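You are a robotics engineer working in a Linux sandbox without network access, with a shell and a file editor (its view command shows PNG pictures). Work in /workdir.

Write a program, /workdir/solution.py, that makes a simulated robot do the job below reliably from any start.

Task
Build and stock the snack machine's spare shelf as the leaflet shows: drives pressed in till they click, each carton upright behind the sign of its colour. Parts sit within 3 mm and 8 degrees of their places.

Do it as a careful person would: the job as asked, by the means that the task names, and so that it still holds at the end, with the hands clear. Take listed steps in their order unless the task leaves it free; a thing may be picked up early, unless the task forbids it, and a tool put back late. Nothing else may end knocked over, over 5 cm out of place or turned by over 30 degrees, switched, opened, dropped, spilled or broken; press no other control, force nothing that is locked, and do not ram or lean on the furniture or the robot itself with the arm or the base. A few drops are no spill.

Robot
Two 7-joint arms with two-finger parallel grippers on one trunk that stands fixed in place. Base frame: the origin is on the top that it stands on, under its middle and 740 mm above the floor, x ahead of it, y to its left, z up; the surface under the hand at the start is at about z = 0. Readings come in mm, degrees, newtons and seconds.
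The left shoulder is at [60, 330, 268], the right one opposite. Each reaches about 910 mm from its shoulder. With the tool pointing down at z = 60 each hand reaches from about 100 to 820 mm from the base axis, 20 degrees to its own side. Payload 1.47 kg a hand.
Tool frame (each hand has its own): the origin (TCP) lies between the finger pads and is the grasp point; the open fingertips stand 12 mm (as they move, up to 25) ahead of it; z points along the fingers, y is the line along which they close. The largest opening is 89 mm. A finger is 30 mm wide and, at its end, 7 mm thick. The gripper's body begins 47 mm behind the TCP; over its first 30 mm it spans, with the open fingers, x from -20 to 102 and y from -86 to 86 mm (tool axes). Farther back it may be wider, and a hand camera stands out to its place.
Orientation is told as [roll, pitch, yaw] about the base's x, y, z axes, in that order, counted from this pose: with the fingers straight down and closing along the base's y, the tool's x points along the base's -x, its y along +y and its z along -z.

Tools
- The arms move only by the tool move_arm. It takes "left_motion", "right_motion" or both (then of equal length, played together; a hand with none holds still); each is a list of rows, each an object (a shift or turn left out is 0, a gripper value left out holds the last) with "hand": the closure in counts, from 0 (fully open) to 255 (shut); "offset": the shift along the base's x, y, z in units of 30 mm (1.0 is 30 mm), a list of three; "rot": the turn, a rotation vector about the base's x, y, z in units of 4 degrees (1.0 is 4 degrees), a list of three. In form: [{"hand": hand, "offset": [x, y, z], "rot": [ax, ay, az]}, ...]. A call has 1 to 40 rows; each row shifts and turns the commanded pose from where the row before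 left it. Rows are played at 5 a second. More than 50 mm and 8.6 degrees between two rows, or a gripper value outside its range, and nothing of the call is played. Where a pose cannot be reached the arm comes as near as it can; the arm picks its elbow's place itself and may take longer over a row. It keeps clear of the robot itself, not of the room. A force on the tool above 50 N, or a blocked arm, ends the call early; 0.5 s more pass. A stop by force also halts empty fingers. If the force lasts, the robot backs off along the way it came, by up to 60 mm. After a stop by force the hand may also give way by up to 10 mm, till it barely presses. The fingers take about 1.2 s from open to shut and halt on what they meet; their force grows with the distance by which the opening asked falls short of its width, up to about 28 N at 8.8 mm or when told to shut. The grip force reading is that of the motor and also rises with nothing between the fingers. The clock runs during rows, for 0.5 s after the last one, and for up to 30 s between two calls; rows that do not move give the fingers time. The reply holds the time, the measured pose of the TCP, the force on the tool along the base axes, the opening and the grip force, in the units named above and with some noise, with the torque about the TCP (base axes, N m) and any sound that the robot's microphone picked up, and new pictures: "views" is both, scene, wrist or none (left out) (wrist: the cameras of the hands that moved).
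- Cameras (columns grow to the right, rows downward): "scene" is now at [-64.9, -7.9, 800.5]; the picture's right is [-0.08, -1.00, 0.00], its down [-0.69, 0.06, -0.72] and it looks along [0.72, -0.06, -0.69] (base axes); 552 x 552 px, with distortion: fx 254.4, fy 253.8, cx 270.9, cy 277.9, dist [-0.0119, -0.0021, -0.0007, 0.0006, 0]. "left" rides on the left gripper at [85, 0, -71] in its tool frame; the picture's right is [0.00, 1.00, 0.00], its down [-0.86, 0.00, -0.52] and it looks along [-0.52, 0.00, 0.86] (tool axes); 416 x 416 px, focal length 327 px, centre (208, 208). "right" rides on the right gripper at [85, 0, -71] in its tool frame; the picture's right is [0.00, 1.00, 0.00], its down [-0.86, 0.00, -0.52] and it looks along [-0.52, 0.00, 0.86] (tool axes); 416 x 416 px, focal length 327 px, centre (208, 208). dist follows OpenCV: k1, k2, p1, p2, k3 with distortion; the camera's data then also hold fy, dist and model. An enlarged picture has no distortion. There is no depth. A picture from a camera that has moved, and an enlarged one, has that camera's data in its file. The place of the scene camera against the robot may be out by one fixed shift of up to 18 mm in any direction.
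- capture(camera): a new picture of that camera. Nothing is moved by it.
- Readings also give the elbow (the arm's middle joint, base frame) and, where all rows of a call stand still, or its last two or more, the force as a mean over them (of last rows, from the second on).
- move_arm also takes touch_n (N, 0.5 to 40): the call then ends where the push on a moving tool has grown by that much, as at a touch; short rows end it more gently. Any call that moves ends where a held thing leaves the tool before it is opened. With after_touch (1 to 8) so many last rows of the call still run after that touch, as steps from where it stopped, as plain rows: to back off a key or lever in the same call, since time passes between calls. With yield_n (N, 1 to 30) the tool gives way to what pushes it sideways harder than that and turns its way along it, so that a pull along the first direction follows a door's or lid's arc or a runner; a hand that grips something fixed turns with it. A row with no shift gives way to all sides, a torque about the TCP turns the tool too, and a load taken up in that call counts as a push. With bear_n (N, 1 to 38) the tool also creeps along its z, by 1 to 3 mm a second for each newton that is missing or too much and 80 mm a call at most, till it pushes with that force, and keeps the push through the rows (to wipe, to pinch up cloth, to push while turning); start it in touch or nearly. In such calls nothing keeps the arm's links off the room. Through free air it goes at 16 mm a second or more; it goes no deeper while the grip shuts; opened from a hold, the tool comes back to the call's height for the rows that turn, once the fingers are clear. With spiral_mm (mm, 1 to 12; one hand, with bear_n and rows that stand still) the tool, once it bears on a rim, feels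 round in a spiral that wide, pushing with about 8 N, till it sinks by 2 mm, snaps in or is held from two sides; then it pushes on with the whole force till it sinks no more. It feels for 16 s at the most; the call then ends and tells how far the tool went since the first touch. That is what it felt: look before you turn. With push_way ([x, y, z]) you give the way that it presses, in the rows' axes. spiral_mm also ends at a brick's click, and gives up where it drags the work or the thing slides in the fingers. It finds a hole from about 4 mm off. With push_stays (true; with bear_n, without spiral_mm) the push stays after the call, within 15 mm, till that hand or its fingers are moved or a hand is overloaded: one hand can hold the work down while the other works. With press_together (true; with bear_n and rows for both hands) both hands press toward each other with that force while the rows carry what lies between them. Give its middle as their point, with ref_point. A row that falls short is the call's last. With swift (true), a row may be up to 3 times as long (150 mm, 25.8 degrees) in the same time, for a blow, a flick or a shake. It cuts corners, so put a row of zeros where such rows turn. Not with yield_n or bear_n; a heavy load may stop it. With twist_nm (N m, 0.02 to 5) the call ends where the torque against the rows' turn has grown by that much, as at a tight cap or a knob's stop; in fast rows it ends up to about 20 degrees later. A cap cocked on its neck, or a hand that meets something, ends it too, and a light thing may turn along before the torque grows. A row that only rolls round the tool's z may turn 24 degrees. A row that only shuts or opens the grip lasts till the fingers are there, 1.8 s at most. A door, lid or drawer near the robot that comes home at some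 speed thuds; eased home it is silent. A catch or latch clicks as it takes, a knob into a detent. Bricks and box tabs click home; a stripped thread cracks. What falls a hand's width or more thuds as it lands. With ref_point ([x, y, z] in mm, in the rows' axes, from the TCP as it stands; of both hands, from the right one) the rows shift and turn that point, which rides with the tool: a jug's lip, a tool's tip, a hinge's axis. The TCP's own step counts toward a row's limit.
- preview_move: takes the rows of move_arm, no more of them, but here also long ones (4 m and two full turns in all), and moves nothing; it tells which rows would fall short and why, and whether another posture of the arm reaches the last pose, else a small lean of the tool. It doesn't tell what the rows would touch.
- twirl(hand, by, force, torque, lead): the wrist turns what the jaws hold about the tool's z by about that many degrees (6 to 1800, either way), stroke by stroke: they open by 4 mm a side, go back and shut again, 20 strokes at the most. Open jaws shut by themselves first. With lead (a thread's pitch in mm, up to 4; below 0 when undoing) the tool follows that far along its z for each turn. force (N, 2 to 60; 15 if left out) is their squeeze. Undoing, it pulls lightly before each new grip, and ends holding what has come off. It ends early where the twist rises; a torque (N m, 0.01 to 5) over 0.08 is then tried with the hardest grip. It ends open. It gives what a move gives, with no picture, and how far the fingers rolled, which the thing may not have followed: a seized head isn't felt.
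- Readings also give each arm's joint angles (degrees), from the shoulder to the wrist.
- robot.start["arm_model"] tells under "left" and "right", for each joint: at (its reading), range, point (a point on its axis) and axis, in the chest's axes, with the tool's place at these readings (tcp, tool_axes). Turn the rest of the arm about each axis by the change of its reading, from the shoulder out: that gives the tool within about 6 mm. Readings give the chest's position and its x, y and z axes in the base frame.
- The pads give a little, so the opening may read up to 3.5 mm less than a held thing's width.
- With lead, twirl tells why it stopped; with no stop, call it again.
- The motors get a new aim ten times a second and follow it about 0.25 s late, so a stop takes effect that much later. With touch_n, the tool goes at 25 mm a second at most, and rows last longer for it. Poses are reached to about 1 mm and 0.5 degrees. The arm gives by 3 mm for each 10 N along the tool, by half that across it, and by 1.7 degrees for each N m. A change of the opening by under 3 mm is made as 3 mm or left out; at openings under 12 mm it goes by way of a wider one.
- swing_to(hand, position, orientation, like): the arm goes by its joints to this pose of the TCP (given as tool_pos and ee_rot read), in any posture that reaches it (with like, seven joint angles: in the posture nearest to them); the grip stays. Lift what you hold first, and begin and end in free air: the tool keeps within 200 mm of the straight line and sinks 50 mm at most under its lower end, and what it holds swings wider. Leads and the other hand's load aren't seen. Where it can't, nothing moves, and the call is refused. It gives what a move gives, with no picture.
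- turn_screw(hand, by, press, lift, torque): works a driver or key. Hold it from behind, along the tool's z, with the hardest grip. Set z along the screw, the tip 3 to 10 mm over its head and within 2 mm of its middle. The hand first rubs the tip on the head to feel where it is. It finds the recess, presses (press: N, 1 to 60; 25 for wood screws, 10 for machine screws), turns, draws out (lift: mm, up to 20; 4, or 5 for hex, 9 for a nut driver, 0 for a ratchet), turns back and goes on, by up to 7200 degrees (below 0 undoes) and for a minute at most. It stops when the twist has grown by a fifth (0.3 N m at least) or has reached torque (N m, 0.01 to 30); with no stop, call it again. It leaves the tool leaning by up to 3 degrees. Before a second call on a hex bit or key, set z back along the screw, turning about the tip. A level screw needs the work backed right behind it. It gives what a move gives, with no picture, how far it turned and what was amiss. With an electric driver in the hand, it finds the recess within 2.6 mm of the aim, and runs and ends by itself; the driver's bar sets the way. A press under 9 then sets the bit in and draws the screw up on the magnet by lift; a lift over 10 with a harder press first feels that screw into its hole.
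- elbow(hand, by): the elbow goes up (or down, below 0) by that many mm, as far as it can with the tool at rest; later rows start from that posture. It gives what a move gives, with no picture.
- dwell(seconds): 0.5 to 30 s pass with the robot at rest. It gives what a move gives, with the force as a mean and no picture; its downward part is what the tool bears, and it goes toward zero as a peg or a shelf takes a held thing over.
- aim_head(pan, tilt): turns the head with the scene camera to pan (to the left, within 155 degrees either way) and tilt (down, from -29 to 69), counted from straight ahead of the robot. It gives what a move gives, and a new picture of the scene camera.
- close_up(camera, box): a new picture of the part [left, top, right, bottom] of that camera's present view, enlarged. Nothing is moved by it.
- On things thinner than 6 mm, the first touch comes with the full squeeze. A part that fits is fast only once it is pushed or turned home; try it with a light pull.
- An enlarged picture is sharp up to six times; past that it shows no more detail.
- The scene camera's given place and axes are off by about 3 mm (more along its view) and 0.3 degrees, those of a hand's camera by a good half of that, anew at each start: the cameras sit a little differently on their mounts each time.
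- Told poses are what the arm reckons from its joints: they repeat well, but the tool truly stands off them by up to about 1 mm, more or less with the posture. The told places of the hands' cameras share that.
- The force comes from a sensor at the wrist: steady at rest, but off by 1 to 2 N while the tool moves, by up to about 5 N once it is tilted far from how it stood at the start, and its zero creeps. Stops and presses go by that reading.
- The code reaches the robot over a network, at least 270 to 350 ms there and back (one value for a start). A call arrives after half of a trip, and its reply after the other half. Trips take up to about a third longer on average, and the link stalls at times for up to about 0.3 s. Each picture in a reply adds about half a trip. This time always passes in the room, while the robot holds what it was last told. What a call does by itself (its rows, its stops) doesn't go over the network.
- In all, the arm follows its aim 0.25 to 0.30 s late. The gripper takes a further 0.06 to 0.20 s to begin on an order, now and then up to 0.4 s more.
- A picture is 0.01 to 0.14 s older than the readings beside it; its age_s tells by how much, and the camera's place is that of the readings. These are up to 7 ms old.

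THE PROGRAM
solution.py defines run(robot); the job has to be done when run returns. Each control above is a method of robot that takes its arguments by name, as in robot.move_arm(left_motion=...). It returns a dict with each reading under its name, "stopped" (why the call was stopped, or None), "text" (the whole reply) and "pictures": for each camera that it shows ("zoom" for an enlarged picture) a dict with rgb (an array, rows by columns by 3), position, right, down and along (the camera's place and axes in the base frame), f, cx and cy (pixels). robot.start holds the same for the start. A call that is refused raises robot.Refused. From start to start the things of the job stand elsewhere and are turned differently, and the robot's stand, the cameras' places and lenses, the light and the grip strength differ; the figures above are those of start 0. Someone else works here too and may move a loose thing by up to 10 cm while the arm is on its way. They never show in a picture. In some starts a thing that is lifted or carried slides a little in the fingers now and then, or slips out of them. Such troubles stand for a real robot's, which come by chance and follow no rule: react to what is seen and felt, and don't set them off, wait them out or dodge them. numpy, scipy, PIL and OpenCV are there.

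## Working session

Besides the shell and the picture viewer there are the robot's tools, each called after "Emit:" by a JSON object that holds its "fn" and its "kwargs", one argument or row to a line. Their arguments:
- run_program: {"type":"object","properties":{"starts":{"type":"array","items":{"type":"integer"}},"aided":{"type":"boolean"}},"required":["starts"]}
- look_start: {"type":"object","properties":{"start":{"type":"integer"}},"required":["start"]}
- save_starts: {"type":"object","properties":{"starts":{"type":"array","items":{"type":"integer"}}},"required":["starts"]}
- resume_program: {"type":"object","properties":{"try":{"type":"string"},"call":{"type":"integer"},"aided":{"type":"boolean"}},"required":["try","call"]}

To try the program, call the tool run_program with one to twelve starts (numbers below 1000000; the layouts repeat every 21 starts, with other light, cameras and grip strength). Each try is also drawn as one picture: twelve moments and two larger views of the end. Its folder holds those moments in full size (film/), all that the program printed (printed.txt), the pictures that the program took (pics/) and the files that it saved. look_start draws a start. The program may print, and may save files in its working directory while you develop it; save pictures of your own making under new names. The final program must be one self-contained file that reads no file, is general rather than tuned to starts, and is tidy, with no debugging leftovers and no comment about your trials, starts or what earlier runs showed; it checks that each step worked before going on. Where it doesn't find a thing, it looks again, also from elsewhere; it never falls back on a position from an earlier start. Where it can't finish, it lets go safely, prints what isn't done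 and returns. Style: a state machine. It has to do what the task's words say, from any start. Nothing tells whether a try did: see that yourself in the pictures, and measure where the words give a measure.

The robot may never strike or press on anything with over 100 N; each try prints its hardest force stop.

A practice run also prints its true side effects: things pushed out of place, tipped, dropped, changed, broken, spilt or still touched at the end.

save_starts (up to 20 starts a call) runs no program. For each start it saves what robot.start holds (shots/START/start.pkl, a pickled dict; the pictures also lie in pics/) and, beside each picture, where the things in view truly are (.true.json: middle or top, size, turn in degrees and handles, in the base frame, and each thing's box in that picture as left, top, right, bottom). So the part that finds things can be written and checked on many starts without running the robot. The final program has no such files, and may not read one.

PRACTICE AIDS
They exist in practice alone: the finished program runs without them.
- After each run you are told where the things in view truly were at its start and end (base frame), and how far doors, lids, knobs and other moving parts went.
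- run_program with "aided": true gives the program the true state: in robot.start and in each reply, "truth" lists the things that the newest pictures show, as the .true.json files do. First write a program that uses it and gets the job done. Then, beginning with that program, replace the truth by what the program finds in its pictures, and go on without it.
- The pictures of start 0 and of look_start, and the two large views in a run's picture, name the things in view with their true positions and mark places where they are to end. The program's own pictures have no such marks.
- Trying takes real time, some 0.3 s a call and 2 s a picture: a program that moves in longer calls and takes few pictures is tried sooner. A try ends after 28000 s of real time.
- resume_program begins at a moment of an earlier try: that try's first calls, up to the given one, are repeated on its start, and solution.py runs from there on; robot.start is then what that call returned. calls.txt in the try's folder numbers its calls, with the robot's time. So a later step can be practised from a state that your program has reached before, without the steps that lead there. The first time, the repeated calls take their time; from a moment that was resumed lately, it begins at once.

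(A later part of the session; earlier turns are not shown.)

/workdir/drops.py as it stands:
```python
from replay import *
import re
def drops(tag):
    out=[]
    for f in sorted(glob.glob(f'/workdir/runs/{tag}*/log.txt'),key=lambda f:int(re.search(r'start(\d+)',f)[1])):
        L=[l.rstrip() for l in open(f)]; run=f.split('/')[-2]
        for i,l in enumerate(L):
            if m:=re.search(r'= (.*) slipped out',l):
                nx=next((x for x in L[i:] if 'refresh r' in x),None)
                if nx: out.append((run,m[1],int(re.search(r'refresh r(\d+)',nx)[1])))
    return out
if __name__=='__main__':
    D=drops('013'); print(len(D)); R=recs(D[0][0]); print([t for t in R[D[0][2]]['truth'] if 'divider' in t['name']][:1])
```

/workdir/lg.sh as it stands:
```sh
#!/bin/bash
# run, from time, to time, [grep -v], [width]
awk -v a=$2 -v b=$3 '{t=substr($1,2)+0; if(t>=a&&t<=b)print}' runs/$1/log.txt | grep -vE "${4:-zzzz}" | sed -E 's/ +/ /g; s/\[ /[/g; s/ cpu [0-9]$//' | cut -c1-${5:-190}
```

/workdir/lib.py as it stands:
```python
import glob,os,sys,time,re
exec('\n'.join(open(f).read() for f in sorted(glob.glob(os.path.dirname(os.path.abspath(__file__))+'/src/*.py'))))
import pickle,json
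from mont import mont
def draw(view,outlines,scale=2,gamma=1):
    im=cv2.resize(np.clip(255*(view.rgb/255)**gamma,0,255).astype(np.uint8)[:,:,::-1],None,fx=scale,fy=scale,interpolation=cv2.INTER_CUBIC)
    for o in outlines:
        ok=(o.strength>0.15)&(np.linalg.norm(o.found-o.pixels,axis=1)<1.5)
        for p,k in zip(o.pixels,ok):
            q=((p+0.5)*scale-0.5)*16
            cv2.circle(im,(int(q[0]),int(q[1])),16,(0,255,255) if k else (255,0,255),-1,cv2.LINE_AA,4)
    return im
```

```bash
cd /workdir && cat src/h_job.py
```

```text
# ---------------------------------------------------------------- the job

State = enum.Enum("State", "SURVEY READ_LEAFLET COUNT_PARTS CHOOSE SEARCH NUDGE APPROACH GRASP HAND_OVER "
                           "CARRY_OVER ALIGN INSERT PRESS RELEASE PRESS_HOME CHECK PUT_BACK LOST REVIEW LET_GO FINISH DONE")


class Job:
    """The state machine: each state is a method that does one step, checks it and names the next state."""

    TRIES = 8  # takings of one part before it is given up
    DITHER = ((0, 0), (0, 0), (1.5, 0), (-1.5, 0), (0, 1.5), (0, -1.5))  # aims of one part's tries to go in

    def __init__(self, robot):
        self.cell = Cell(robot)
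        self.lanes = None
        self.part, self.carry, self.push, self.place = None, None, None, None
        self.origin, self.first_grip, self.gripped, self.witness = None, None, None, None
        self.tries, self.misses = collections.Counter(), 0
        self.shunned, self.given_up = collections.defaultdict(set), set()
        self.shaken = False  # whether the shelf may have been disturbed since it was last looked over
        self.second_round = False  # whether the parts that were given up are having their last chance

    def run(self):
        state = State.SURVEY
        while state is not State.DONE:
            state = self.step(state)

    def step(self, state):
        try:
            return getattr(self, state.name.lower())()
        except Exception as trouble:
            print(f"{state.name} broke off: {trouble!r}")
            if state is State.FINISH:
                return State.DONE
            return State.FINISH if state is State.LET_GO else State.LET_GO

    @property
    def arm(self):
        return self.carry.arm

    def again(self, what, limit):
        """Count one more try of something; false once it has had its share."""
        self.tries[what] += 1
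        return self.tries[what] <= limit

    def goal(self):
        return self.cell.deck.pose @ self.place if self.carry.final else self.carry.target

    def still_held(self):
        return self.arm.width > max(1.2, self.gripped - 3)

    # ---- getting to know the table

    def survey(self):
        cell = self.cell
        views = cell.overview()
        cell.spot_deck(views)
        cell.spot_leaflet()
        seen = cell.deck.pose
        if cell.calibrate_hand(cell.right) and cell.calibrate_hand(cell.left) and cell.calibrate_head(views, seen):
            cell.tray.pose, cell.rack.pose = cell.trays_seen = cell.spot_trays(views)
            return State.READ_LEAFLET
        return State.SURVEY if self.again("survey", 3) else State.FINISH

    def read_leaflet(self):
        cell, tries = self.cell, self.tries["leaflet"]
        panel = apply(cell.leaflet.pose @ BOARD, (np.mean(PLAN_PANEL[0]) - 70, np.mean(PLAN_PANEL[1]) + 50, 0))
        view = cell.look_at(cell.left, panel, 380 - 40 * tries, 180 - 20 * tries, -15)
        if view and fit(cell.leaflet, [view], [TABLE], LYING_FLAT, spans=(8, 5, 3)) > 0.2:
            self.lanes = read_lanes(view, cell.leaflet)
        if self.lanes:
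            print("lanes from left to right:", ", ".join(self.lanes))
            for arm in cell.arms:
                arm.chain.keep_off()
            return State.COUNT_PARTS
        cell.overview()
        cell.spot_leaflet()
        return State.READ_LEAFLET if self.again("leaflet", 3) else State.FINISH

    def count_parts(self):
        for tray in (self.cell.rack, self.cell.tray):
            self.cell.inspect(tray)
        return State.CHOOSE

    def search(self):
        if not self.cell.search(self.part):
            self.cell.emptied.clear()
            if not self.again((self.part, "search"), 1):
                self.given_up.add(self.part)
        return State.REVIEW if self.shaken else State.CHOOSE

    # ---- choosing what to do next

    def places_for(self, part):
        """The places that the part may go to and on which nothing else lies, in the base frame."""
        cell, places = self.cell, PLACES[part.kind.name]
        if part.colour in self.lanes:
            places = [places[self.lanes.index(part.colour)]]
        taken = [other.place[:3, 3] for other in cell.parts if other.place is not None]
        loose = Relief([other for other in cell.parts if other.place is None and other.pose is not None and other is not part])
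        return [cell.deck.pose @ place @ flip for place in places for flip in part.kind.flips
                if all(np.linalg.norm(place[:3, 3] - spot) > 5 for spot in taken)
                and not loose.under(apply(cell.deck.pose @ place, part.shape.skin), 3).any()]

    def planner(self, part):
        cell = self.cell
        spots = sorted(itertools.product(range(350, 651, 30), range(-520, 581, 30)),
                       key=lambda spot: math.dist(spot, part.centre[:2]) + math.dist(spot, cell.deck.centre[:2]))
        return Planner(part, cell.arms, cell.bodies(part), self.places_for(part), spots, self.shunned[part])

    def todo(self):
        """The parts of the first step that isn't done."""
        todo = [part for part in self.cell.parts if part.place is None and part not in self.given_up]
        step = min((BUILD_ORDER.index(part.kind.name) for part in todo), default=0)
        return [part for part in todo if part.kind.name == BUILD_ORDER[step]]

    def note_if_in_place(self, part):
        """A part may have fallen into its place, or not have left it."""
        for place in self.places_for(part):
            off = difference(part.pose, place, place @ frame(part.shape.centre))
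            if np.linalg.norm(off[:2]) < 2 and abs(off[2]) < 3 and np.linalg.norm(off[3:]) < math.radians(5):
                part.pose, part.place = place, inverse(self.cell.deck.pose) @ place
        return part.place is not None

    def best_carry(self, planners):
        for carries, limit in ((1, Planner.GOOD_ENOUGH), (3, math.inf)):
            plans = [(planner.part, planner.plan(planner.part.pose, carries)) for planner in planners]
            plans = [(part, carry) for part, carry in plans if carry and carry.cost < limit]
            if plans:
                self.part, self.carry = min(plans, key=lambda plan: plan[1].cost)
                self.place = inverse(self.cell.deck.pose) @ (self.carry.relay or self.carry).target
                return True
        return False

    def choose(self):
        cell = self.cell
        for part in cell.parts:
            if part.place is None and part.pose is not None and (not part.kind.thin or part in self.given_up):
                self.note_if_in_place(part)
            if part.kind.name == "drive" and part.place is not None and not part.latched and self.again((part, "press"), 2):
                self.part = part
                return State.PRESS_HOME
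        todo = self.todo()
        if not todo:
            return State.REVIEW
        self.part = next((part for part in todo if part.pose is None), None)
        if self.part:
            return State.SEARCH
        fallen = [part for part in todo if part.last_seen is not None]
        for group in (fallen, [part for part in todo if part not in fallen]):
            planners = [self.planner(part) for part in group]
            if self.best_carry(planners):
                return State.APPROACH
            if any(self.note_if_in_place(part) for part in group):
                return State.CHOOSE
            for planner in planners:
                self.part, self.push = planner.part, planner.nudge(planner.part.pose)
                if self.push and self.again((self.part, "nudge"), 5):
                    return State.NUDGE
        self.part = (fallen + todo)[0]
        self.part.lose()
        self.shunned[self.part].clear()
        if not self.again((self.part, "plan"), 2):
            self.given_up.add(self.part)
        return State.CHOOSE

    def nudge(self):
        """Push a lying plate into the open with the shut fingertips."""
        cell, part, (arm, start, shift) = self.cell, self.part, self.push
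        if cell.travel(arm, start, 0, stay_up=True):
            near = shifted(start, 8 * Z)
            arm.follow(straight(arm.aim, near, 5) + straight(near, shifted(start, -1.2 * Z), 1.5), touch_n=2.5)
            if arm.is_at(start):
                arm.move(shifted(arm.aim, shift), 5, touch_n=7)
                part.pose = shifted(part.pose, arm.pose[:3, 3] - start[:3, 3])
            arm.move(cell.aloft(arm, arm.aim), 30)
        part.lose()
        self.shunned[part].clear()
        return State.CHOOSE

    # ---- taking a part

    def approach(self):
        """Hover over the part and see that it still lies as planned."""
        cell, arm, part = self.cell, self.arm, self.part
        if not self.again((part, "approach"), 3 * self.TRIES) or self.tries[part] >= self.TRIES:
            self.given_up.add(part)
            return State.CHOOSE
        planned = part.pose
        tool = planned @ self.carry.hold.tool
        if not cell.travel(arm, shifted(tool, 10 * way_out(tool)), self.carry.take_opening, stay_up=True):
            self.shunned[part].add(self.carry.hold)
            return State.CHOOSE
        seen_once = self.tries[part, "approach"] == 1 and not part.kind.thin
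        if not cell.confirm(part, cell.views_of(part, arm), 0.8 if seen_once else 0.5):
            part.lose()
            return State.CHOOSE
        moved = np.linalg.norm(part.vertices - apply(planned, part.shape.vertices), axis=1).max()
        return State.CHOOSE if moved > 5 else State.GRASP

    def withdraw(self):
        """Lift the open fingers off a part."""
        arm = self.arm
        clear = shifted(arm.aim, 35 * way_out(arm.aim))
        arm.follow(straight(arm.aim, clear, 12) + straight(clear, self.cell.aloft(arm, clear), 30))

    def pinch(self, arm, hold):
        """Shut the fingers on the part; if they have it, it is this arm's load from now on."""
        for opening in (hold.width - 9, 0) if hold.skims else (0,):
            arm.set_opening(opening)
            if not max(1.2, hold.width - 3.5) < arm.width < hold.width + (6 if hold.skims else 3):
                return False
        off = difference(inverse(arm.pose) @ self.part.pose, inverse(hold.tool), np.eye(4))
        arm.held, arm.grip = self.part, nudged(np.eye(4), off * (1, 0, 1, 0, 1, 0)) @ inverse(hold.tool)
        self.first_grip, self.gripped, self.misses, self.part.latched = arm.grip, arm.width, 0, False
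        return True

    def grasp(self):
        cell, arm, part, hold = self.cell, self.arm, self.part, self.carry.hold
        self.tries[part] += 1
        tool, slot, on_deck = part.pose @ hold.tool, cell.slot_of(part), cell.is_over_deck(part)
        self.shaken |= on_deck
        near = shifted(tool, 35 * way_out(tool))
        arm.move(shifted(near, Z * max(0, arm.aim[2, 3] - near[2, 3])))
        way = straight(arm.aim, near, 5) + straight(near, tool, 5)
        touched = arm.follow(way + (straight(tool, tool @ frame(9 * Z), 1.5) if hold.skims else []), touch_n=4)["stopped"]
        if hold.skims:
            there = apply(inverse(tool), arm.pose[:3, 3])[2] > -1.5
        else:
            there = not touched and arm.is_at(tool, 3)
        if there:
            cell.emptied += [] if slot is None else [slot]
            if self.pinch(arm, hold):
                self.origin = None if on_deck and not self.carry.relay else arm.pose
                arm.move(shifted(arm.aim, 15 * Z), 5)
                return State.LOST if not self.still_held() else State.HAND_OVER if self.carry.relay else State.CARRY_OVER
            arm.set_opening(self.carry.take_opening)
        if not there or hold.skims:
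            self.shunned[part].add(hold)
        self.withdraw()
        part.lose()
        return State.CHOOSE

    def hand_over(self):
        """Hold the part out, and let the other hand take it by its faces."""
        cell, giver, relay = self.cell, self.arm, self.carry.relay
        taker, back = relay.arm, frame(-STAND_OFF * Z)
        met = (cell.travel(giver, self.carry.target @ inverse(giver.grip)) and self.still_held()
               and cell.travel(taker, self.part.pose @ relay.hold.tool @ back, relay.take_opening))
        if not met or not self.still_held():
            return State.LOST
        tool = self.part.pose @ relay.hold.tool
        taker.move(tool, 5, touch_n=3)
        if taker.is_at(tool, 4) and self.pinch(taker, relay.hold):
            giver.held = None
            giver.set_opening(self.carry.leave_opening)
            giver.move(giver.aim @ back, 15)
            self.carry, self.origin = relay, None
            return State.CARRY_OVER
        self.shunned[self.part].add(relay.hold)
        taker.set_opening(relay.take_opening)
        taker.move(tool @ back, 15)
        return State.PUT_BACK if self.still_held() else State.LOST

    def carry_over(self):
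        """Bring the part over its goal."""
        cell, arm = self.cell, self.arm
        if not (self.still_held() and cell.travel(arm, self.goal() @ inverse(arm.grip), stay_up=True)):
            return State.LOST
        self.witness = cell.post_witness(arm, self.goal()) if self.part.kind.thin and self.still_held() else None
        return State.ALIGN if self.still_held() else State.LOST

    # ---- putting it down

    def align(self):
        """Measure the part against its goal, first from high up and then from just over the rim."""
        cell, arm, part = self.cell, self.arm, self.part
        rise = part.kind.rim + 8 if self.carry.final else 25
        for _ in range(4):
            views = cell.views_of(part, arm, self.witness)
            if not self.still_held():
                return State.LOST
            if self.carry.final and not cell.follow_deck(views[:1]):
                return State.CARRY_OVER if self.again("deck", 6) and cell.find_deck() else State.PUT_BACK
            cell.sight_load(arm, views, self.first_grip)
            hover = shifted(self.goal() @ inverse(arm.grip), Z * rise)
            if arm.is_at(hover, 4):
                return State.INSERT
            arm.move(shifted(hover, Z * max(0, arm.aim[2, 3] - hover[2, 3])))
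            if arm.move(hover, 5, touch_n=4)["stopped"] and self.still_held():
                arm.move(shifted(arm.aim, 15 * Z))
        return State.PUT_BACK

    def insert(self):
        arm, part, final = self.arm, self.part, self.carry.final
        aside = self.cell.deck.pose[:3, :2] @ self.DITHER[self.misses]
        seat = shifted(self.goal() @ inverse(arm.grip), aside)
        arm.aim, self.cell.sounds = arm.pose, ""
        arm.move(shifted(seat, Z * (arm.aim[2, 3] - seat[2, 3])))
        arm.move(shifted(seat, -Z * 14), 2.5, touch_n=8 if final else 3)
        if not self.still_held():
            return State.LOST
        if arm.pose[2, 3] - seat[2, 3] < (10 if not final else 2 if part.kind.thin else 4):
            return State.PRESS if final and part.kind.name == "drive" else State.RELEASE
        arm.move(shifted(seat, Z * (max(arm.pose[2, 3] - seat[2, 3], part.kind.rim) + 8)), 5)
        self.misses += 1
        return State.ALIGN if self.misses < len(self.DITHER) else State.PUT_BACK

    def push_down(self, arm, force):
        """Push on the drive with this force, and listen for its click."""
        arm.move(shifted(arm.aim, -1.5 * force * Z), 1.6, touch_n=force)
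        self.part.latched = self.cell.sounds.rfind("snap") > self.cell.sounds.rfind("pop")

    def press(self):
        """Push the drive home while it is still in the fingers."""
        self.push_down(self.arm, 24)
        return State.RELEASE

    def release(self):
        arm, part = self.arm, self.part
        arm.set_opening(self.carry.leave_opening)
        arm.held, part.pose = None, self.goal()
        part.place = self.place if self.carry.final else None
        self.withdraw()
        return State.CHECK

    def press_home(self):
        """Press on a drive's top with shut fingers, harder each time, till it clicks."""
        cell, part = self.cell, self.part
        point = apply(part.pose, Z * (part.shape.high[2] + tip_length(0)))
        relief = Relief(cell.bodies(part))
        tools = [(arm, frame(point, part.pose[:3, :3] @ tool_axes(yaw))) for arm in cell.arms for yaw in range(0, 360, 45)]
        arm, top = min(tools, key=lambda option: option[0].strain(option[1]) - option[0].sign * point[1] / 500
                       + relief.tightness(apply(option[1], gripper_points(0, 0))))
        if cell.travel(arm, top, 0, stay_up=True):
            cell.sounds = ""
            arm.move(shifted(top, 15 * Z), 20)
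            arm.move(shifted(top, -5 * Z), 2.5, touch_n=4)
            for force in (26, 32, 38):
                if not part.latched:
                    self.push_down(arm, force)
            arm.move(cell.aloft(arm, top), 20)
        return State.CHOOSE

    def check(self):
        cell, part = self.cell, self.part
        views = cell.views_of(part, self.arm, self.witness)
        if not self.carry.final:
            if not cell.confirm(part, views):
                part.lose()
        else:
            cell.follow_deck(views[:1])
            if cell.sits_right(part, views) or (not self.witness or not self.again((part, "check"), 1)) and cell.sits_right(
                    part, cell.look_closer(part)):
                print(part.name, "is in its place")
            else:
                part.lose()
        return State.REVIEW if self.shaken and part.pose is not None else State.CHOOSE

    def put_back(self):
        """Set down a part that won't go in, or that hangs loosely in the fingers: where it came from, or on a free spot."""
        cell, arm = self.cell, self.arm
        self.shunned[self.part].add(self.carry.hold)
        self.shaken |= cell.is_over_deck(self.part)
        tool = cell.free_spot(arm, self.goal()) if self.origin is None else self.origin
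        cell.travel(arm, shifted(tool, 40 * Z))
        arm.move(shifted(tool, -3 * Z), 3, touch_n=3)
        arm.set_opening(self.carry.take_opening)
        return self.let_be()

    def lost(self):
        if self.arm.width > 1.2:
            return State.PUT_BACK
        print(self.part.name, "slipped out of the fingers")
        self.shaken |= self.cell.is_over_deck(self.part)
        return self.let_be()

    def let_be(self):
        """Leave a part that has to be looked for anew; it may be back in the slot that it came from."""
        self.cell.emptied = [slot for slot in self.cell.emptied if math.dist(slot[:2, 3], self.part.centre[:2]) > 25]
        self.arm.held = None
        self.withdraw()
        self.part.lose()
        return State.CHOOSE

    # ---- the end

    def review(self):
        """Look the whole shelf over; what isn't in its place any more is done again."""
        cell, self.shaken = self.cell, False
        views = cell.look_round(cell.deck.centre + 30 * Z, 330, 45)
        if not (views and cell.follow_deck(views)) and cell.find_deck():
            views = cell.look_round(cell.deck.centre + 30 * Z, 330, 45)
        wrong = [part for part in cell.parts if part.place is not None and not part.latched and not cell.is_covered(part)
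                 and not cell.sits_right(part, views) and not cell.sits_right(part, cell.look_closer(part))]
        for part in wrong:
            part.lose()
        if self.given_up and not self.todo() and not self.second_round:
            self.second_round, self.tries, self.given_up = True, collections.Counter(), set()
            self.shunned.clear()
        return State.CHOOSE if self.todo() and self.again("review", 10) else State.FINISH

    def let_go(self):
        """After a step that broke off: set down what is held, clear the hands and go on if that makes sense."""
        cell = self.cell
        for arm in cell.arms:
            arm.aim = arm.pose
            if arm.held:
                tool = cell.free_spot(arm, arm.held.pose)
                cell.travel(arm, shifted(tool, 25 * Z))
                arm.move(shifted(tool, -15 * Z), 3, touch_n=3)
                arm.set_opening(arm.width + 14)
                arm.held.lose()
                arm.held = None
            arm.move(cell.aloft(arm, arm.aim), 20)
        if self.part:
            self.tries[self.part] += 2
        return State.CHOOSE if self.lanes and self.again("trouble", 5) else State.FINISH

    def finish(self):
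        faults = [f"{part.name} is not in its place" for part in self.cell.parts if part.place is None]
        faults += ["a drive did not click" for part in self.cell.parts
                   if part.kind.name == "drive" and part.place is not None and not part.latched]
        print("not done: " + "; ".join(faults) if faults else "the shelf is built and stocked")
        for arm in self.cell.arms:
            self.cell.park(arm)
        return State.DONE


def run(robot):
    Job(robot).run()
```

```bash
cd /workdir && ./lg.sh 026_start94 860 1300 'sight_load|follow_deck|calibrate' 220
```

```text
[862 #371] CARRY_OVER > ALIGN width 2.8 F [-0.6 0.8 0.2] grip 25.4
[872 #379] ALIGN > INSERT
[879 #381] touch right at [447.3 -18.7 51.3] short [0.6 -0.2 13.5] F [-1. 1. 1.] T [-0.16, -0.11, 0.0]
[879 #381] INSERT > RELEASE off seat [0.6 -0.2 -0.5] F [-1. 1. 1.]
[883 #383] RELEASE > CHECK
[884 #386] sits_right r110 divider True 0.93 off [0.2 0.1 -0.4 -1. -0.1 0.1] | err [0.1 -0.3 -0.4] tilt 0 yaw 94.0
[884 #386] = divider is in its place
[884 #386] CHECK > CHOOSE
[884 #386] CHOOSE > APPROACH divider [419.5 -363.7 32. ] right to place [435.9 151.5 6.6] cost 0.3 w3 open 31/15 tilt 0/0 tcp [0. 0. 44.1]
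[898 #390] confirm r111 divider True 0.98 [419.7 -364.8 32. ] moved [0.2 -1.1 0. 0.5 0. 0. ] | err [-0.3 0.2 0. ] tilt 0 yaw 90.0
[898 #390] APPROACH > GRASP
[908 #394] GRASP > CARRY_OVER width 2.8 F [-0.6 0.7 -0.1] grip 24.9
[914 #397] INJECTED drop divider row 3 of 26 [421.5 -297.6 144.5]
[914 #397] CARRY_OVER > LOST width 0.0 F [-0.5 0.8 0.6] grip 23.2
[914 #397] = divider slipped out of the fingers
[916 #398] LOST > CHOOSE
[916 #398] CHOOSE > SEARCH
[918 #401] trays [0.1 0. 0. ] [0. -0. 0.] 
[938 #409] confirm r113 divider True 0.94 [419.6 -299.7 31.4] moved [-0. 2.9 -1.3 -12.9 0. -0. ] | err [-0.4 1.4 -0.3] tilt 13 yaw 90.0
[938 #409] refresh r112 found divider [420.8 -330.8 20.6] [-0.0, 0.96, -0.28] | missing 
[938 #409] SEARCH > CHOOSE
[938 #409] CHOOSE > NUDGE divider [420.8 -330.8 20.6] right by [38.3 -32.2 0. ]
[960 #413] NUDGE > CHOOSE
[960 #413] CHOOSE > SEARCH
[963 #416] trays [0. -0. 0.] [0. 0. 0.] 
[982 #423] confirm r115 divider True 0.96 [419.6 -300.4 31.5] moved [0. -0.6 0.1 1.2 -0. -0. ] | err [-0.4 0.7 -0.3] tilt 13 yaw 90.0
[982 #423] confirm r116 red sign True 0.98 [599.7 -359.9 22. ] moved [0.1 -0.1 -0. 0. -0. 0.2] | err [0.1 0.3 -0. ] tilt 0 yaw 90.0
[982 #423] refresh r114 found divider [420.4 -329.8 14.8] [0.0, -0.98, 0.2] | missing 
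[982 #423] SEARCH > CHOOSE
[982 #423] CHOOSE > NUDGE divider [420.4 -329.8 14.8] right by [-95. 0. 0.]
[1004 #427] NUDGE > CHOOSE
[1004 #427] CHOOSE > SEARCH
[1007 #430] trays [-0.1 0. -0. ] [0. -0. 0.] 
[1025 #437] confirm r118 divider True 0.94 [419.9 -300.2 31.5] moved [0.3 0.1 -0. -0.4 0. 0.2] | err [-0.1 0.9 -0.3] tilt 13 yaw 90.0
[1025 #437] refresh r117 found divider [381.3 -334.3 9.5] [0.0, 1.0, 0.0] | missing 
[1025 #437] SEARCH > CHOOSE
[1025 #437] CHOOSE > APPROACH divider [381.3 -334.3 9.5] right to relay [510. 0. 125.4] cost 4.9 w48 open 64/60 tilt 0/45 tcp [57. 23.5 24. ]
[1034 #440] confirm r119 divider True 0.86 [382. -334.8 9.5] moved [0.7 -0.5 -0. -0. 0. -0.1] | err [-1. -0.5 0.2] tilt 90 yaw 14.0
[1034 #440] APPROACH > GRASP
[1043 #442] touch right at [325. -334.6 28. ] short [-0. 0.1 4. ] F [-0.6 0.7 1.5] T [-0.08, 0.01, 0.02]
[1047 #445] ! move_arm stopped in row 3 (right hand): the held thing left the tool; the commanded pose is now the measured one | None
[1047 #445] GRASP > LOST width 33.5 F [-0.4 2.6 0.2] grip 2.9
[1047 #445] LOST > PUT_BACK
[1052 #447] touch right at [326.1 -334.7 35.1] short [0.3 -0. 7.1] F [-0.3 0.7 1.8] T [-0.1, 0.03, 0.0]
[1057 #449] PUT_BACK > CHOOSE
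[1057 #449] CHOOSE > SEARCH
[1070 #456] confirm r121 divider True 0.89 [421. -310.8 31.1] moved [1.5 1. -0.5 -4. -0.2 0.2] | err [-1. 1.4 -0.5] tilt 13 yaw 92.0
[1070 #456] confirm r122 guard True 0.99 [540.2 -281.9 25. ] moved [1.9 0.2 -0. -0. 0. 0.3] | err [0.1 -0.2 -0. ] tilt 0 yaw 92.0
[1070 #456] confirm r123 blue sign True 1.0 [596.6 -194.7 22. ] moved [0.9 0.6 0. 0. -0.1 0.3] | err [0.3 0.4 -0. ] tilt 0 yaw 92.0
[1070 #456] refresh r120 found divider [382.1 -348.5 9.5] [-0.0, 1.0, 0.0] | missing 
[1070 #456] trays [0. -0. 0.] [-1. -9.2 2. ] MOVED
[1070 #456] SEARCH > CHOOSE
[1070 #456] CHOOSE > APPROACH divider [382.1 -348.5 9.5] right to relay [510. 0. 125.4] cost 6.7 w48 open 64/60 tilt 0/45 tcp [67. 23.5 24. ]
[1077 #459] confirm r124 divider True 0.57 [383.5 -348.9 9.5] moved [1.5 -0.4 -0.2 -0. 0. -0.1] | err [-0.5 -0.5 0.1] tilt 90 yaw 17.0
[1077 #459] APPROACH > GRASP
[1090 #464] GRASP > HAND_OVER width 48.0 F [0. 0.7 0. ] grip 25.4
[1092 #465] ! move_arm stopped in row 4 (right hand): the held thing left the tool; the commanded pose is now the measured one | None
[1092 #465] SHORT right [-104. -294.7 -48.9 -36.7 -0.8 2. ] [18.2 -26.8 -16.1 164.5 1.3 41.1 0.6] [0.1 0.3 -0.1] ['stopped in row 4 (right hand): the held thing left the tool; the commanded pose is now the measured one']
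[1092 #465] HAND_OVER > LOST width 48.0 F [0.1 0.3 -0.1] grip 25.4
[1092 #465] LOST > PUT_BACK
[1098 #467] touch right at [316.8 -352.5 29.3] short [-0.3 -0.2 7.4] F [-0.2 -0.6 0.4] T [-0.11, 0.06, -0.06]
[1102 #469] PUT_BACK > CHOOSE
[1102 #469] CHOOSE > SEARCH
[1104 #472] trays [-0.1 -0. -0. ] [-1.2 -0.4 0.3] 
[1124 #480] confirm r126 divider True 0.98 [421.7 -312.4 31.5] moved [0.7 -1.5 0.3 4. 0.2 0.1] | err [-0.3 -0.2 -0.6] tilt 13 yaw 92.0
[1124 #480] confirm r127 red sign True 0.7 [603.4 -364.6 22. ] moved [2.2 0.6 0. 0. -0.1 0.4] | err [-0.6 0.6 -0. ] tilt 0 yaw 92.0
[1124 #480] refresh r125 found divider [385.3 -347.4 17.4] [-0.06, -0.98, -0.19] | missing 
[1124 #480] SEARCH > CHOOSE
[1124 #480] CHOOSE > APPROACH divider [385.3 -347.4 17.4] right to relay [510. 0. 125.4] cost 5.0 w48 open 64/60 tilt 11/45 tcp [-57. -23.5 24. ]
[1134 #483] confirm r128 divider True 0.37 [385.6 -348.3 14.8] moved [-0.6 -0.4 -7.9 10.8 -3.1 0.2] | err [0.6 1.2 -0.2] tilt 99 yaw -107.0
[1134 #483] APPROACH > CHOOSE
[1134 #483] CHOOSE > APPROACH divider [385.6 -348.3 14.8] right to relay [510. 0. 125.4] cost 5.2 w48 open 64/60 tilt 7/45 tcp [-57. -23.5 24. ]
[1140 #486] confirm r129 divider True 0.53 [386. -348.4 14.7] moved [0.7 0.4 -4.9 5. -4.6 0.8] | err [1.1 1.3 -0.3] tilt 99 yaw -107.0
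[1140 #486] APPROACH > GRASP
[1153 #491] GRASP > HAND_OVER width 48.0 F [0.3 1.2 -0.3] grip 27.8
[1174 #497] HAND_OVER > CARRY_OVER width 2.8 F [1.2 -0.3 0.5] grip 25.1
[1189 #500] CARRY_OVER > ALIGN width 2.8 F [0.4 -0.1 1.1] grip 25.2
[1199 #508] ALIGN > INSERT
[1206 #510] touch left at [454.8 -102.9 62.2] short [1.3 -0.3 26.7] F [0.9 -0.6 2.2] T [0.08, 0.1, 0.01]
[1207 #511] INSERT > ALIGN off seat [-1.2 -0. 19.8] F [0.5 -0.2 1.2]
[1208 #514] ALIGN > INSERT
[1214 #516] touch left at [455.2 -102.3 61.9] short [1.8 0.2 26.7] F [0.7 -0.3 2.4] T [0.05, 0.09, 0.01]
[1216 #517] INSERT > ALIGN off seat [-2. 0.6 19.8] F [0.4 -0.3 1.1]
[1217 #520] ALIGN > INSERT
[1223 #522] touch left at [455.1 -101.4 62.1] short [1.7 -0.5 27. ] F [0.7 -0.4 2.6] T [0.04, 0.08, 0.01]
[1224 #523] INSERT > ALIGN off seat [-2.5 1.7 20.1] F [0.5 -0.3 1. ]
[1226 #526] ALIGN > INSERT
[1232 #528] touch left at [454.8 -103.6 61.9] short [1.4 0.2 26.6] F [0.8 -0.2 2.6] T [0.04, 0.09, 0.01]
[1233 #529] INSERT > ALIGN off seat [-0.7 -1.2 19.9] F [0.4 -0.2 0.9]
[1234 #532] ALIGN > INSERT
[1240 #534] touch left at [453.9 -103.3 62. ] short [1.6 -0.9 26.7] F [0.7 -0.2 2.4] T [0.05, 0.09, 0.01]
[1242 #535] INSERT > ALIGN off seat [-3.9 0.8 19.3] F [0.2 -0.2 1. ]
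[1243 #538] ALIGN > INSERT
[1248 #540] touch left at [456.2 -102.6 61.8] short [1.3 -0.3 26.7] F [0.7 -0.6 2.7] T [0.06, 0.07, 0.02]
[1250 #541] INSERT > PUT_BACK off seat [0.5 0.3 19.8] F [0.3 -0.3 0.9]
[1264 #544] touch left at [457.4 519.6 42.4] short [-1.2 -0.2 3. ] F [0.1 -0.2 1.6] T [0.08, 0.02, 0.0]
[1267 #546] PUT_BACK > CHOOSE
[1267 #546] CHOOSE > SEARCH
[1281 #553] confirm r145 divider True 0.89 [421.8 -308.4 31.1] moved [-2.1 1. -0.4 -3.3 -0.1 0.1] | err [-0.2 2.7 -0.1] tilt 13 yaw 92.0
[1281 #553] confirm r146 guard True 0.99 [540.9 -280.4 25. ] moved [-1.9 -0.1 -0. 0. -0.1 0.1] | err [0.6 0.1 -0. ] tilt 0 yaw 92.0
[1281 #553] confirm r147 red sign True 0.96 [604.1 -363.3 22. ] moved [-1. 0.4 0. -0. 0.2 -0.1] | err [0.7 -0.1 -0. ] tilt 0 yaw 92.0
[1281 #553] confirm r148 blue sign True 0.98 [598.2 -193.5 22. ] moved [-1.8 0.2 -0. -0. 0.1 0.3] | err [0.4 -1.2 -0. ] tilt 0 yaw 92.0
[1281 #553] refresh r144 found divider [432.4 -193.1 11.5] [-0.09, -0.99, 0.06] | missing 
[1281 #553] trays [-0.1 0. -0. ] [2.5 2.1 -0.6] MOVED
[1281 #553] SEARCH > REVIEW
[1296 #558] sits_right r150 pusher False 0.49 off [0.2 -0.1 -0.1 -0. -0.4 0.2] | err [0.1 0.4 -0.3] tilt 0 yaw 94.0
```

View /workdir/runs/026_start94/film.png

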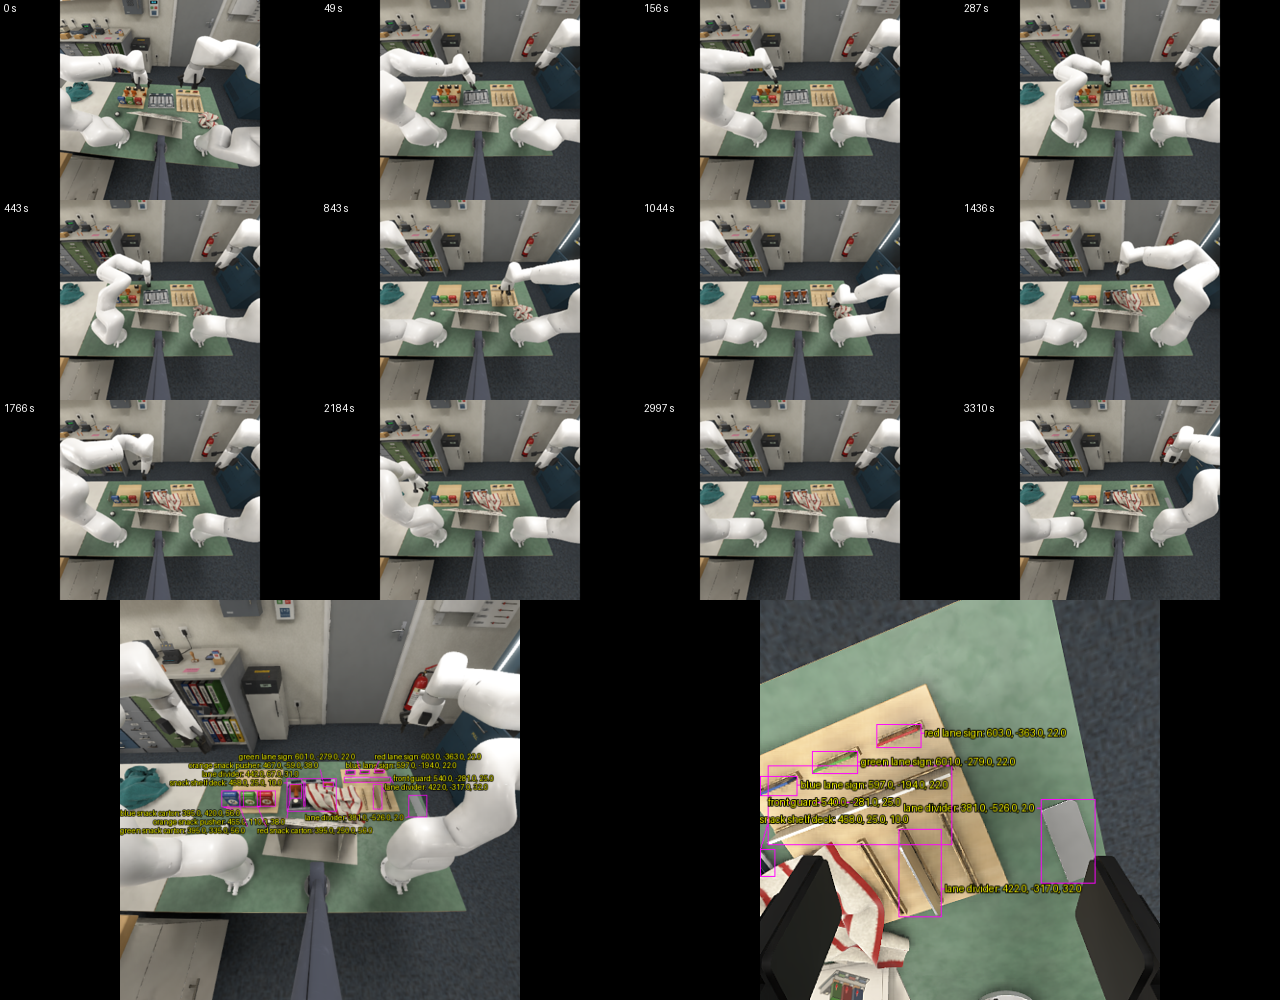

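```bash
cd /workdir && cat sheet.py replay.py; ls runs/026_start94/pics | sed -n '1,400p' | awk 'NR%40==1'; ls runs/026_start94/film
```

```text
from drops import *
def culprit(c,name,r):
    kind=name.split()[-1]; col=name.split()[0] if ' ' in name else ''
    known=[p.centre for p in c.parts if p.pose is not None and p.kind.name==kind]
    ts=[t for t in r['truth'] if kind in t['name'] and col in t['name'] and all(np.linalg.norm(k-t['centre'])>8 for k in known)]
    return ts[-1] if ts else None
def crop(v,p,rad,size=200):
    m=v.project(np.array(p)); h=v.f*rad/v.local(np.array(p))[2]
    M=np.array([[2*h/size,0,m[0]-h],[0,2*h/size,m[1]-h]])
    return cv2.warpAffine(np.clip(255*(v.rgb/255)**.8,0,255).astype(np.uint8)[:,:,::-1],M,(size,size),flags=cv2.INTER_CUBIC|cv2.WARP_INVERSE_MAP)
def grid(ims,n):
    ims=ims+[np.zeros_like(ims[0])]*(-len(ims)%n)
    return np.vstack([np.hstack(ims[i:i+n]) for i in range(0,len(ims),n)])
if __name__=='__main__':
    ims=[]; cache={}
    for k,(run,name,i) in enumerate(drops('013')):
        if not re.search(sys.argv[1],name): continue
        R=cache.setdefault(run,None) or recs(run); cache[run]=R
        c,_,vs,r=replay(run,i,R); t=culprit(c,name,r)
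        if not t or not vs: print(k,run,name,i,'no truth'); continue
        print(k,run[9:],name,'r%d'%i,t['centre'],'tilt',t['tilt'],t['foot_top_z'],end=' | ')
        im=np.hstack([crop(v,t['centre'],max(t['size'])*.55+25,190) for v in (vs*2)[:2]]); cv2.putText(im,str(k),(3,16),0,.6,(0,255,255),2); ims.append(im)
    cv2.imwrite('/tmp/s.png',grid(ims,4))
def zoomed(c,p,v,t,size=250):
    im=draw(v,[Outline(v,p,c.scenery(),3).search(2.5)] if p.pose is not None else [],3,.8); m=v.project(np.array(t['centre']))*3; h=3*v.f*(p.shape.radius+15)/v.local(np.array(t['centre']))[2]
    return cv2.resize(cv2.getRectSubPix(im,(int(2*h),int(2*h)),tuple(map(float,m))),(size,size),interpolation=cv2.INTER_AREA)
from lib import *
np.set_printoptions(suppress=True,precision=1,linewidth=200)
_K=(1,1,1,57,57,57)
class _R: pass
def recs(run): return pickle.load(open(f'/workdir/runs/{run}/rec.pkl','rb'))
def replay(run,i,R=None):
    r=(R or recs(run))[i]
    files=sorted(glob.glob(f'/workdir/runs/{run}/pics/*.png'),key=lambda f:int(os.path.basename(f).split('_')[0]))[2:]
    rb=_R(); rb.start=pickle.load(open('/workdir/shots/1/start.pkl','rb')); c=Cell(rb)
    for b,(pose,place,*more) in zip([c.deck,c.leaflet,c.tray,c.rack]+c.parts,r['state']):
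        b.pose=pose
        if isinstance(b,Part): b.place=place; b.last_seen=(more or [None])[0]
    vs=[]
    for serial,told,mount,gain,f,mid,extra in r['views']:
        cam=Camera(); cam.mount=mount; cam.gain=gain if run>'014' else np.ones(3,np.float32)*.85
        vs.append(View(dict(rgb=cv2.imread(files[serial])[:,:,::-1],f=f,cx=mid[0]+.5,cy=mid[1]+.5),cam,told,[Body(HAND if w=='hand' else limb_shape(-w) if w<0 else finger_shape(w),p) for w,p in extra],c.trays))
    return c,(None if r['part'] is None else c.parts[r['part']]),vs,r
def show(c,bodies,vs,size=560,span=2.5):
    return [cv2.resize(draw(v,[Outline(v,b,c.scenery(),3).search(span) for b in bodies],2,.8),(size,size),interpolation=cv2.INTER_AREA) for v in vs]
000_left.json
070_zoom.json
1015_right.json
1059_left.json
1113_left.json
1158_zoom.json
118_left.json
1234_zoom.json
1274_right.json
1316_right.json
00_0s.png
01_49s.png
02_156s.png
03_287s.png
04_443s.png
05_843s.png
06_1044s.png
07_1436s.png
08_1766s.png
09_2184s.png
10_2997s.png
11_3310s.png
```

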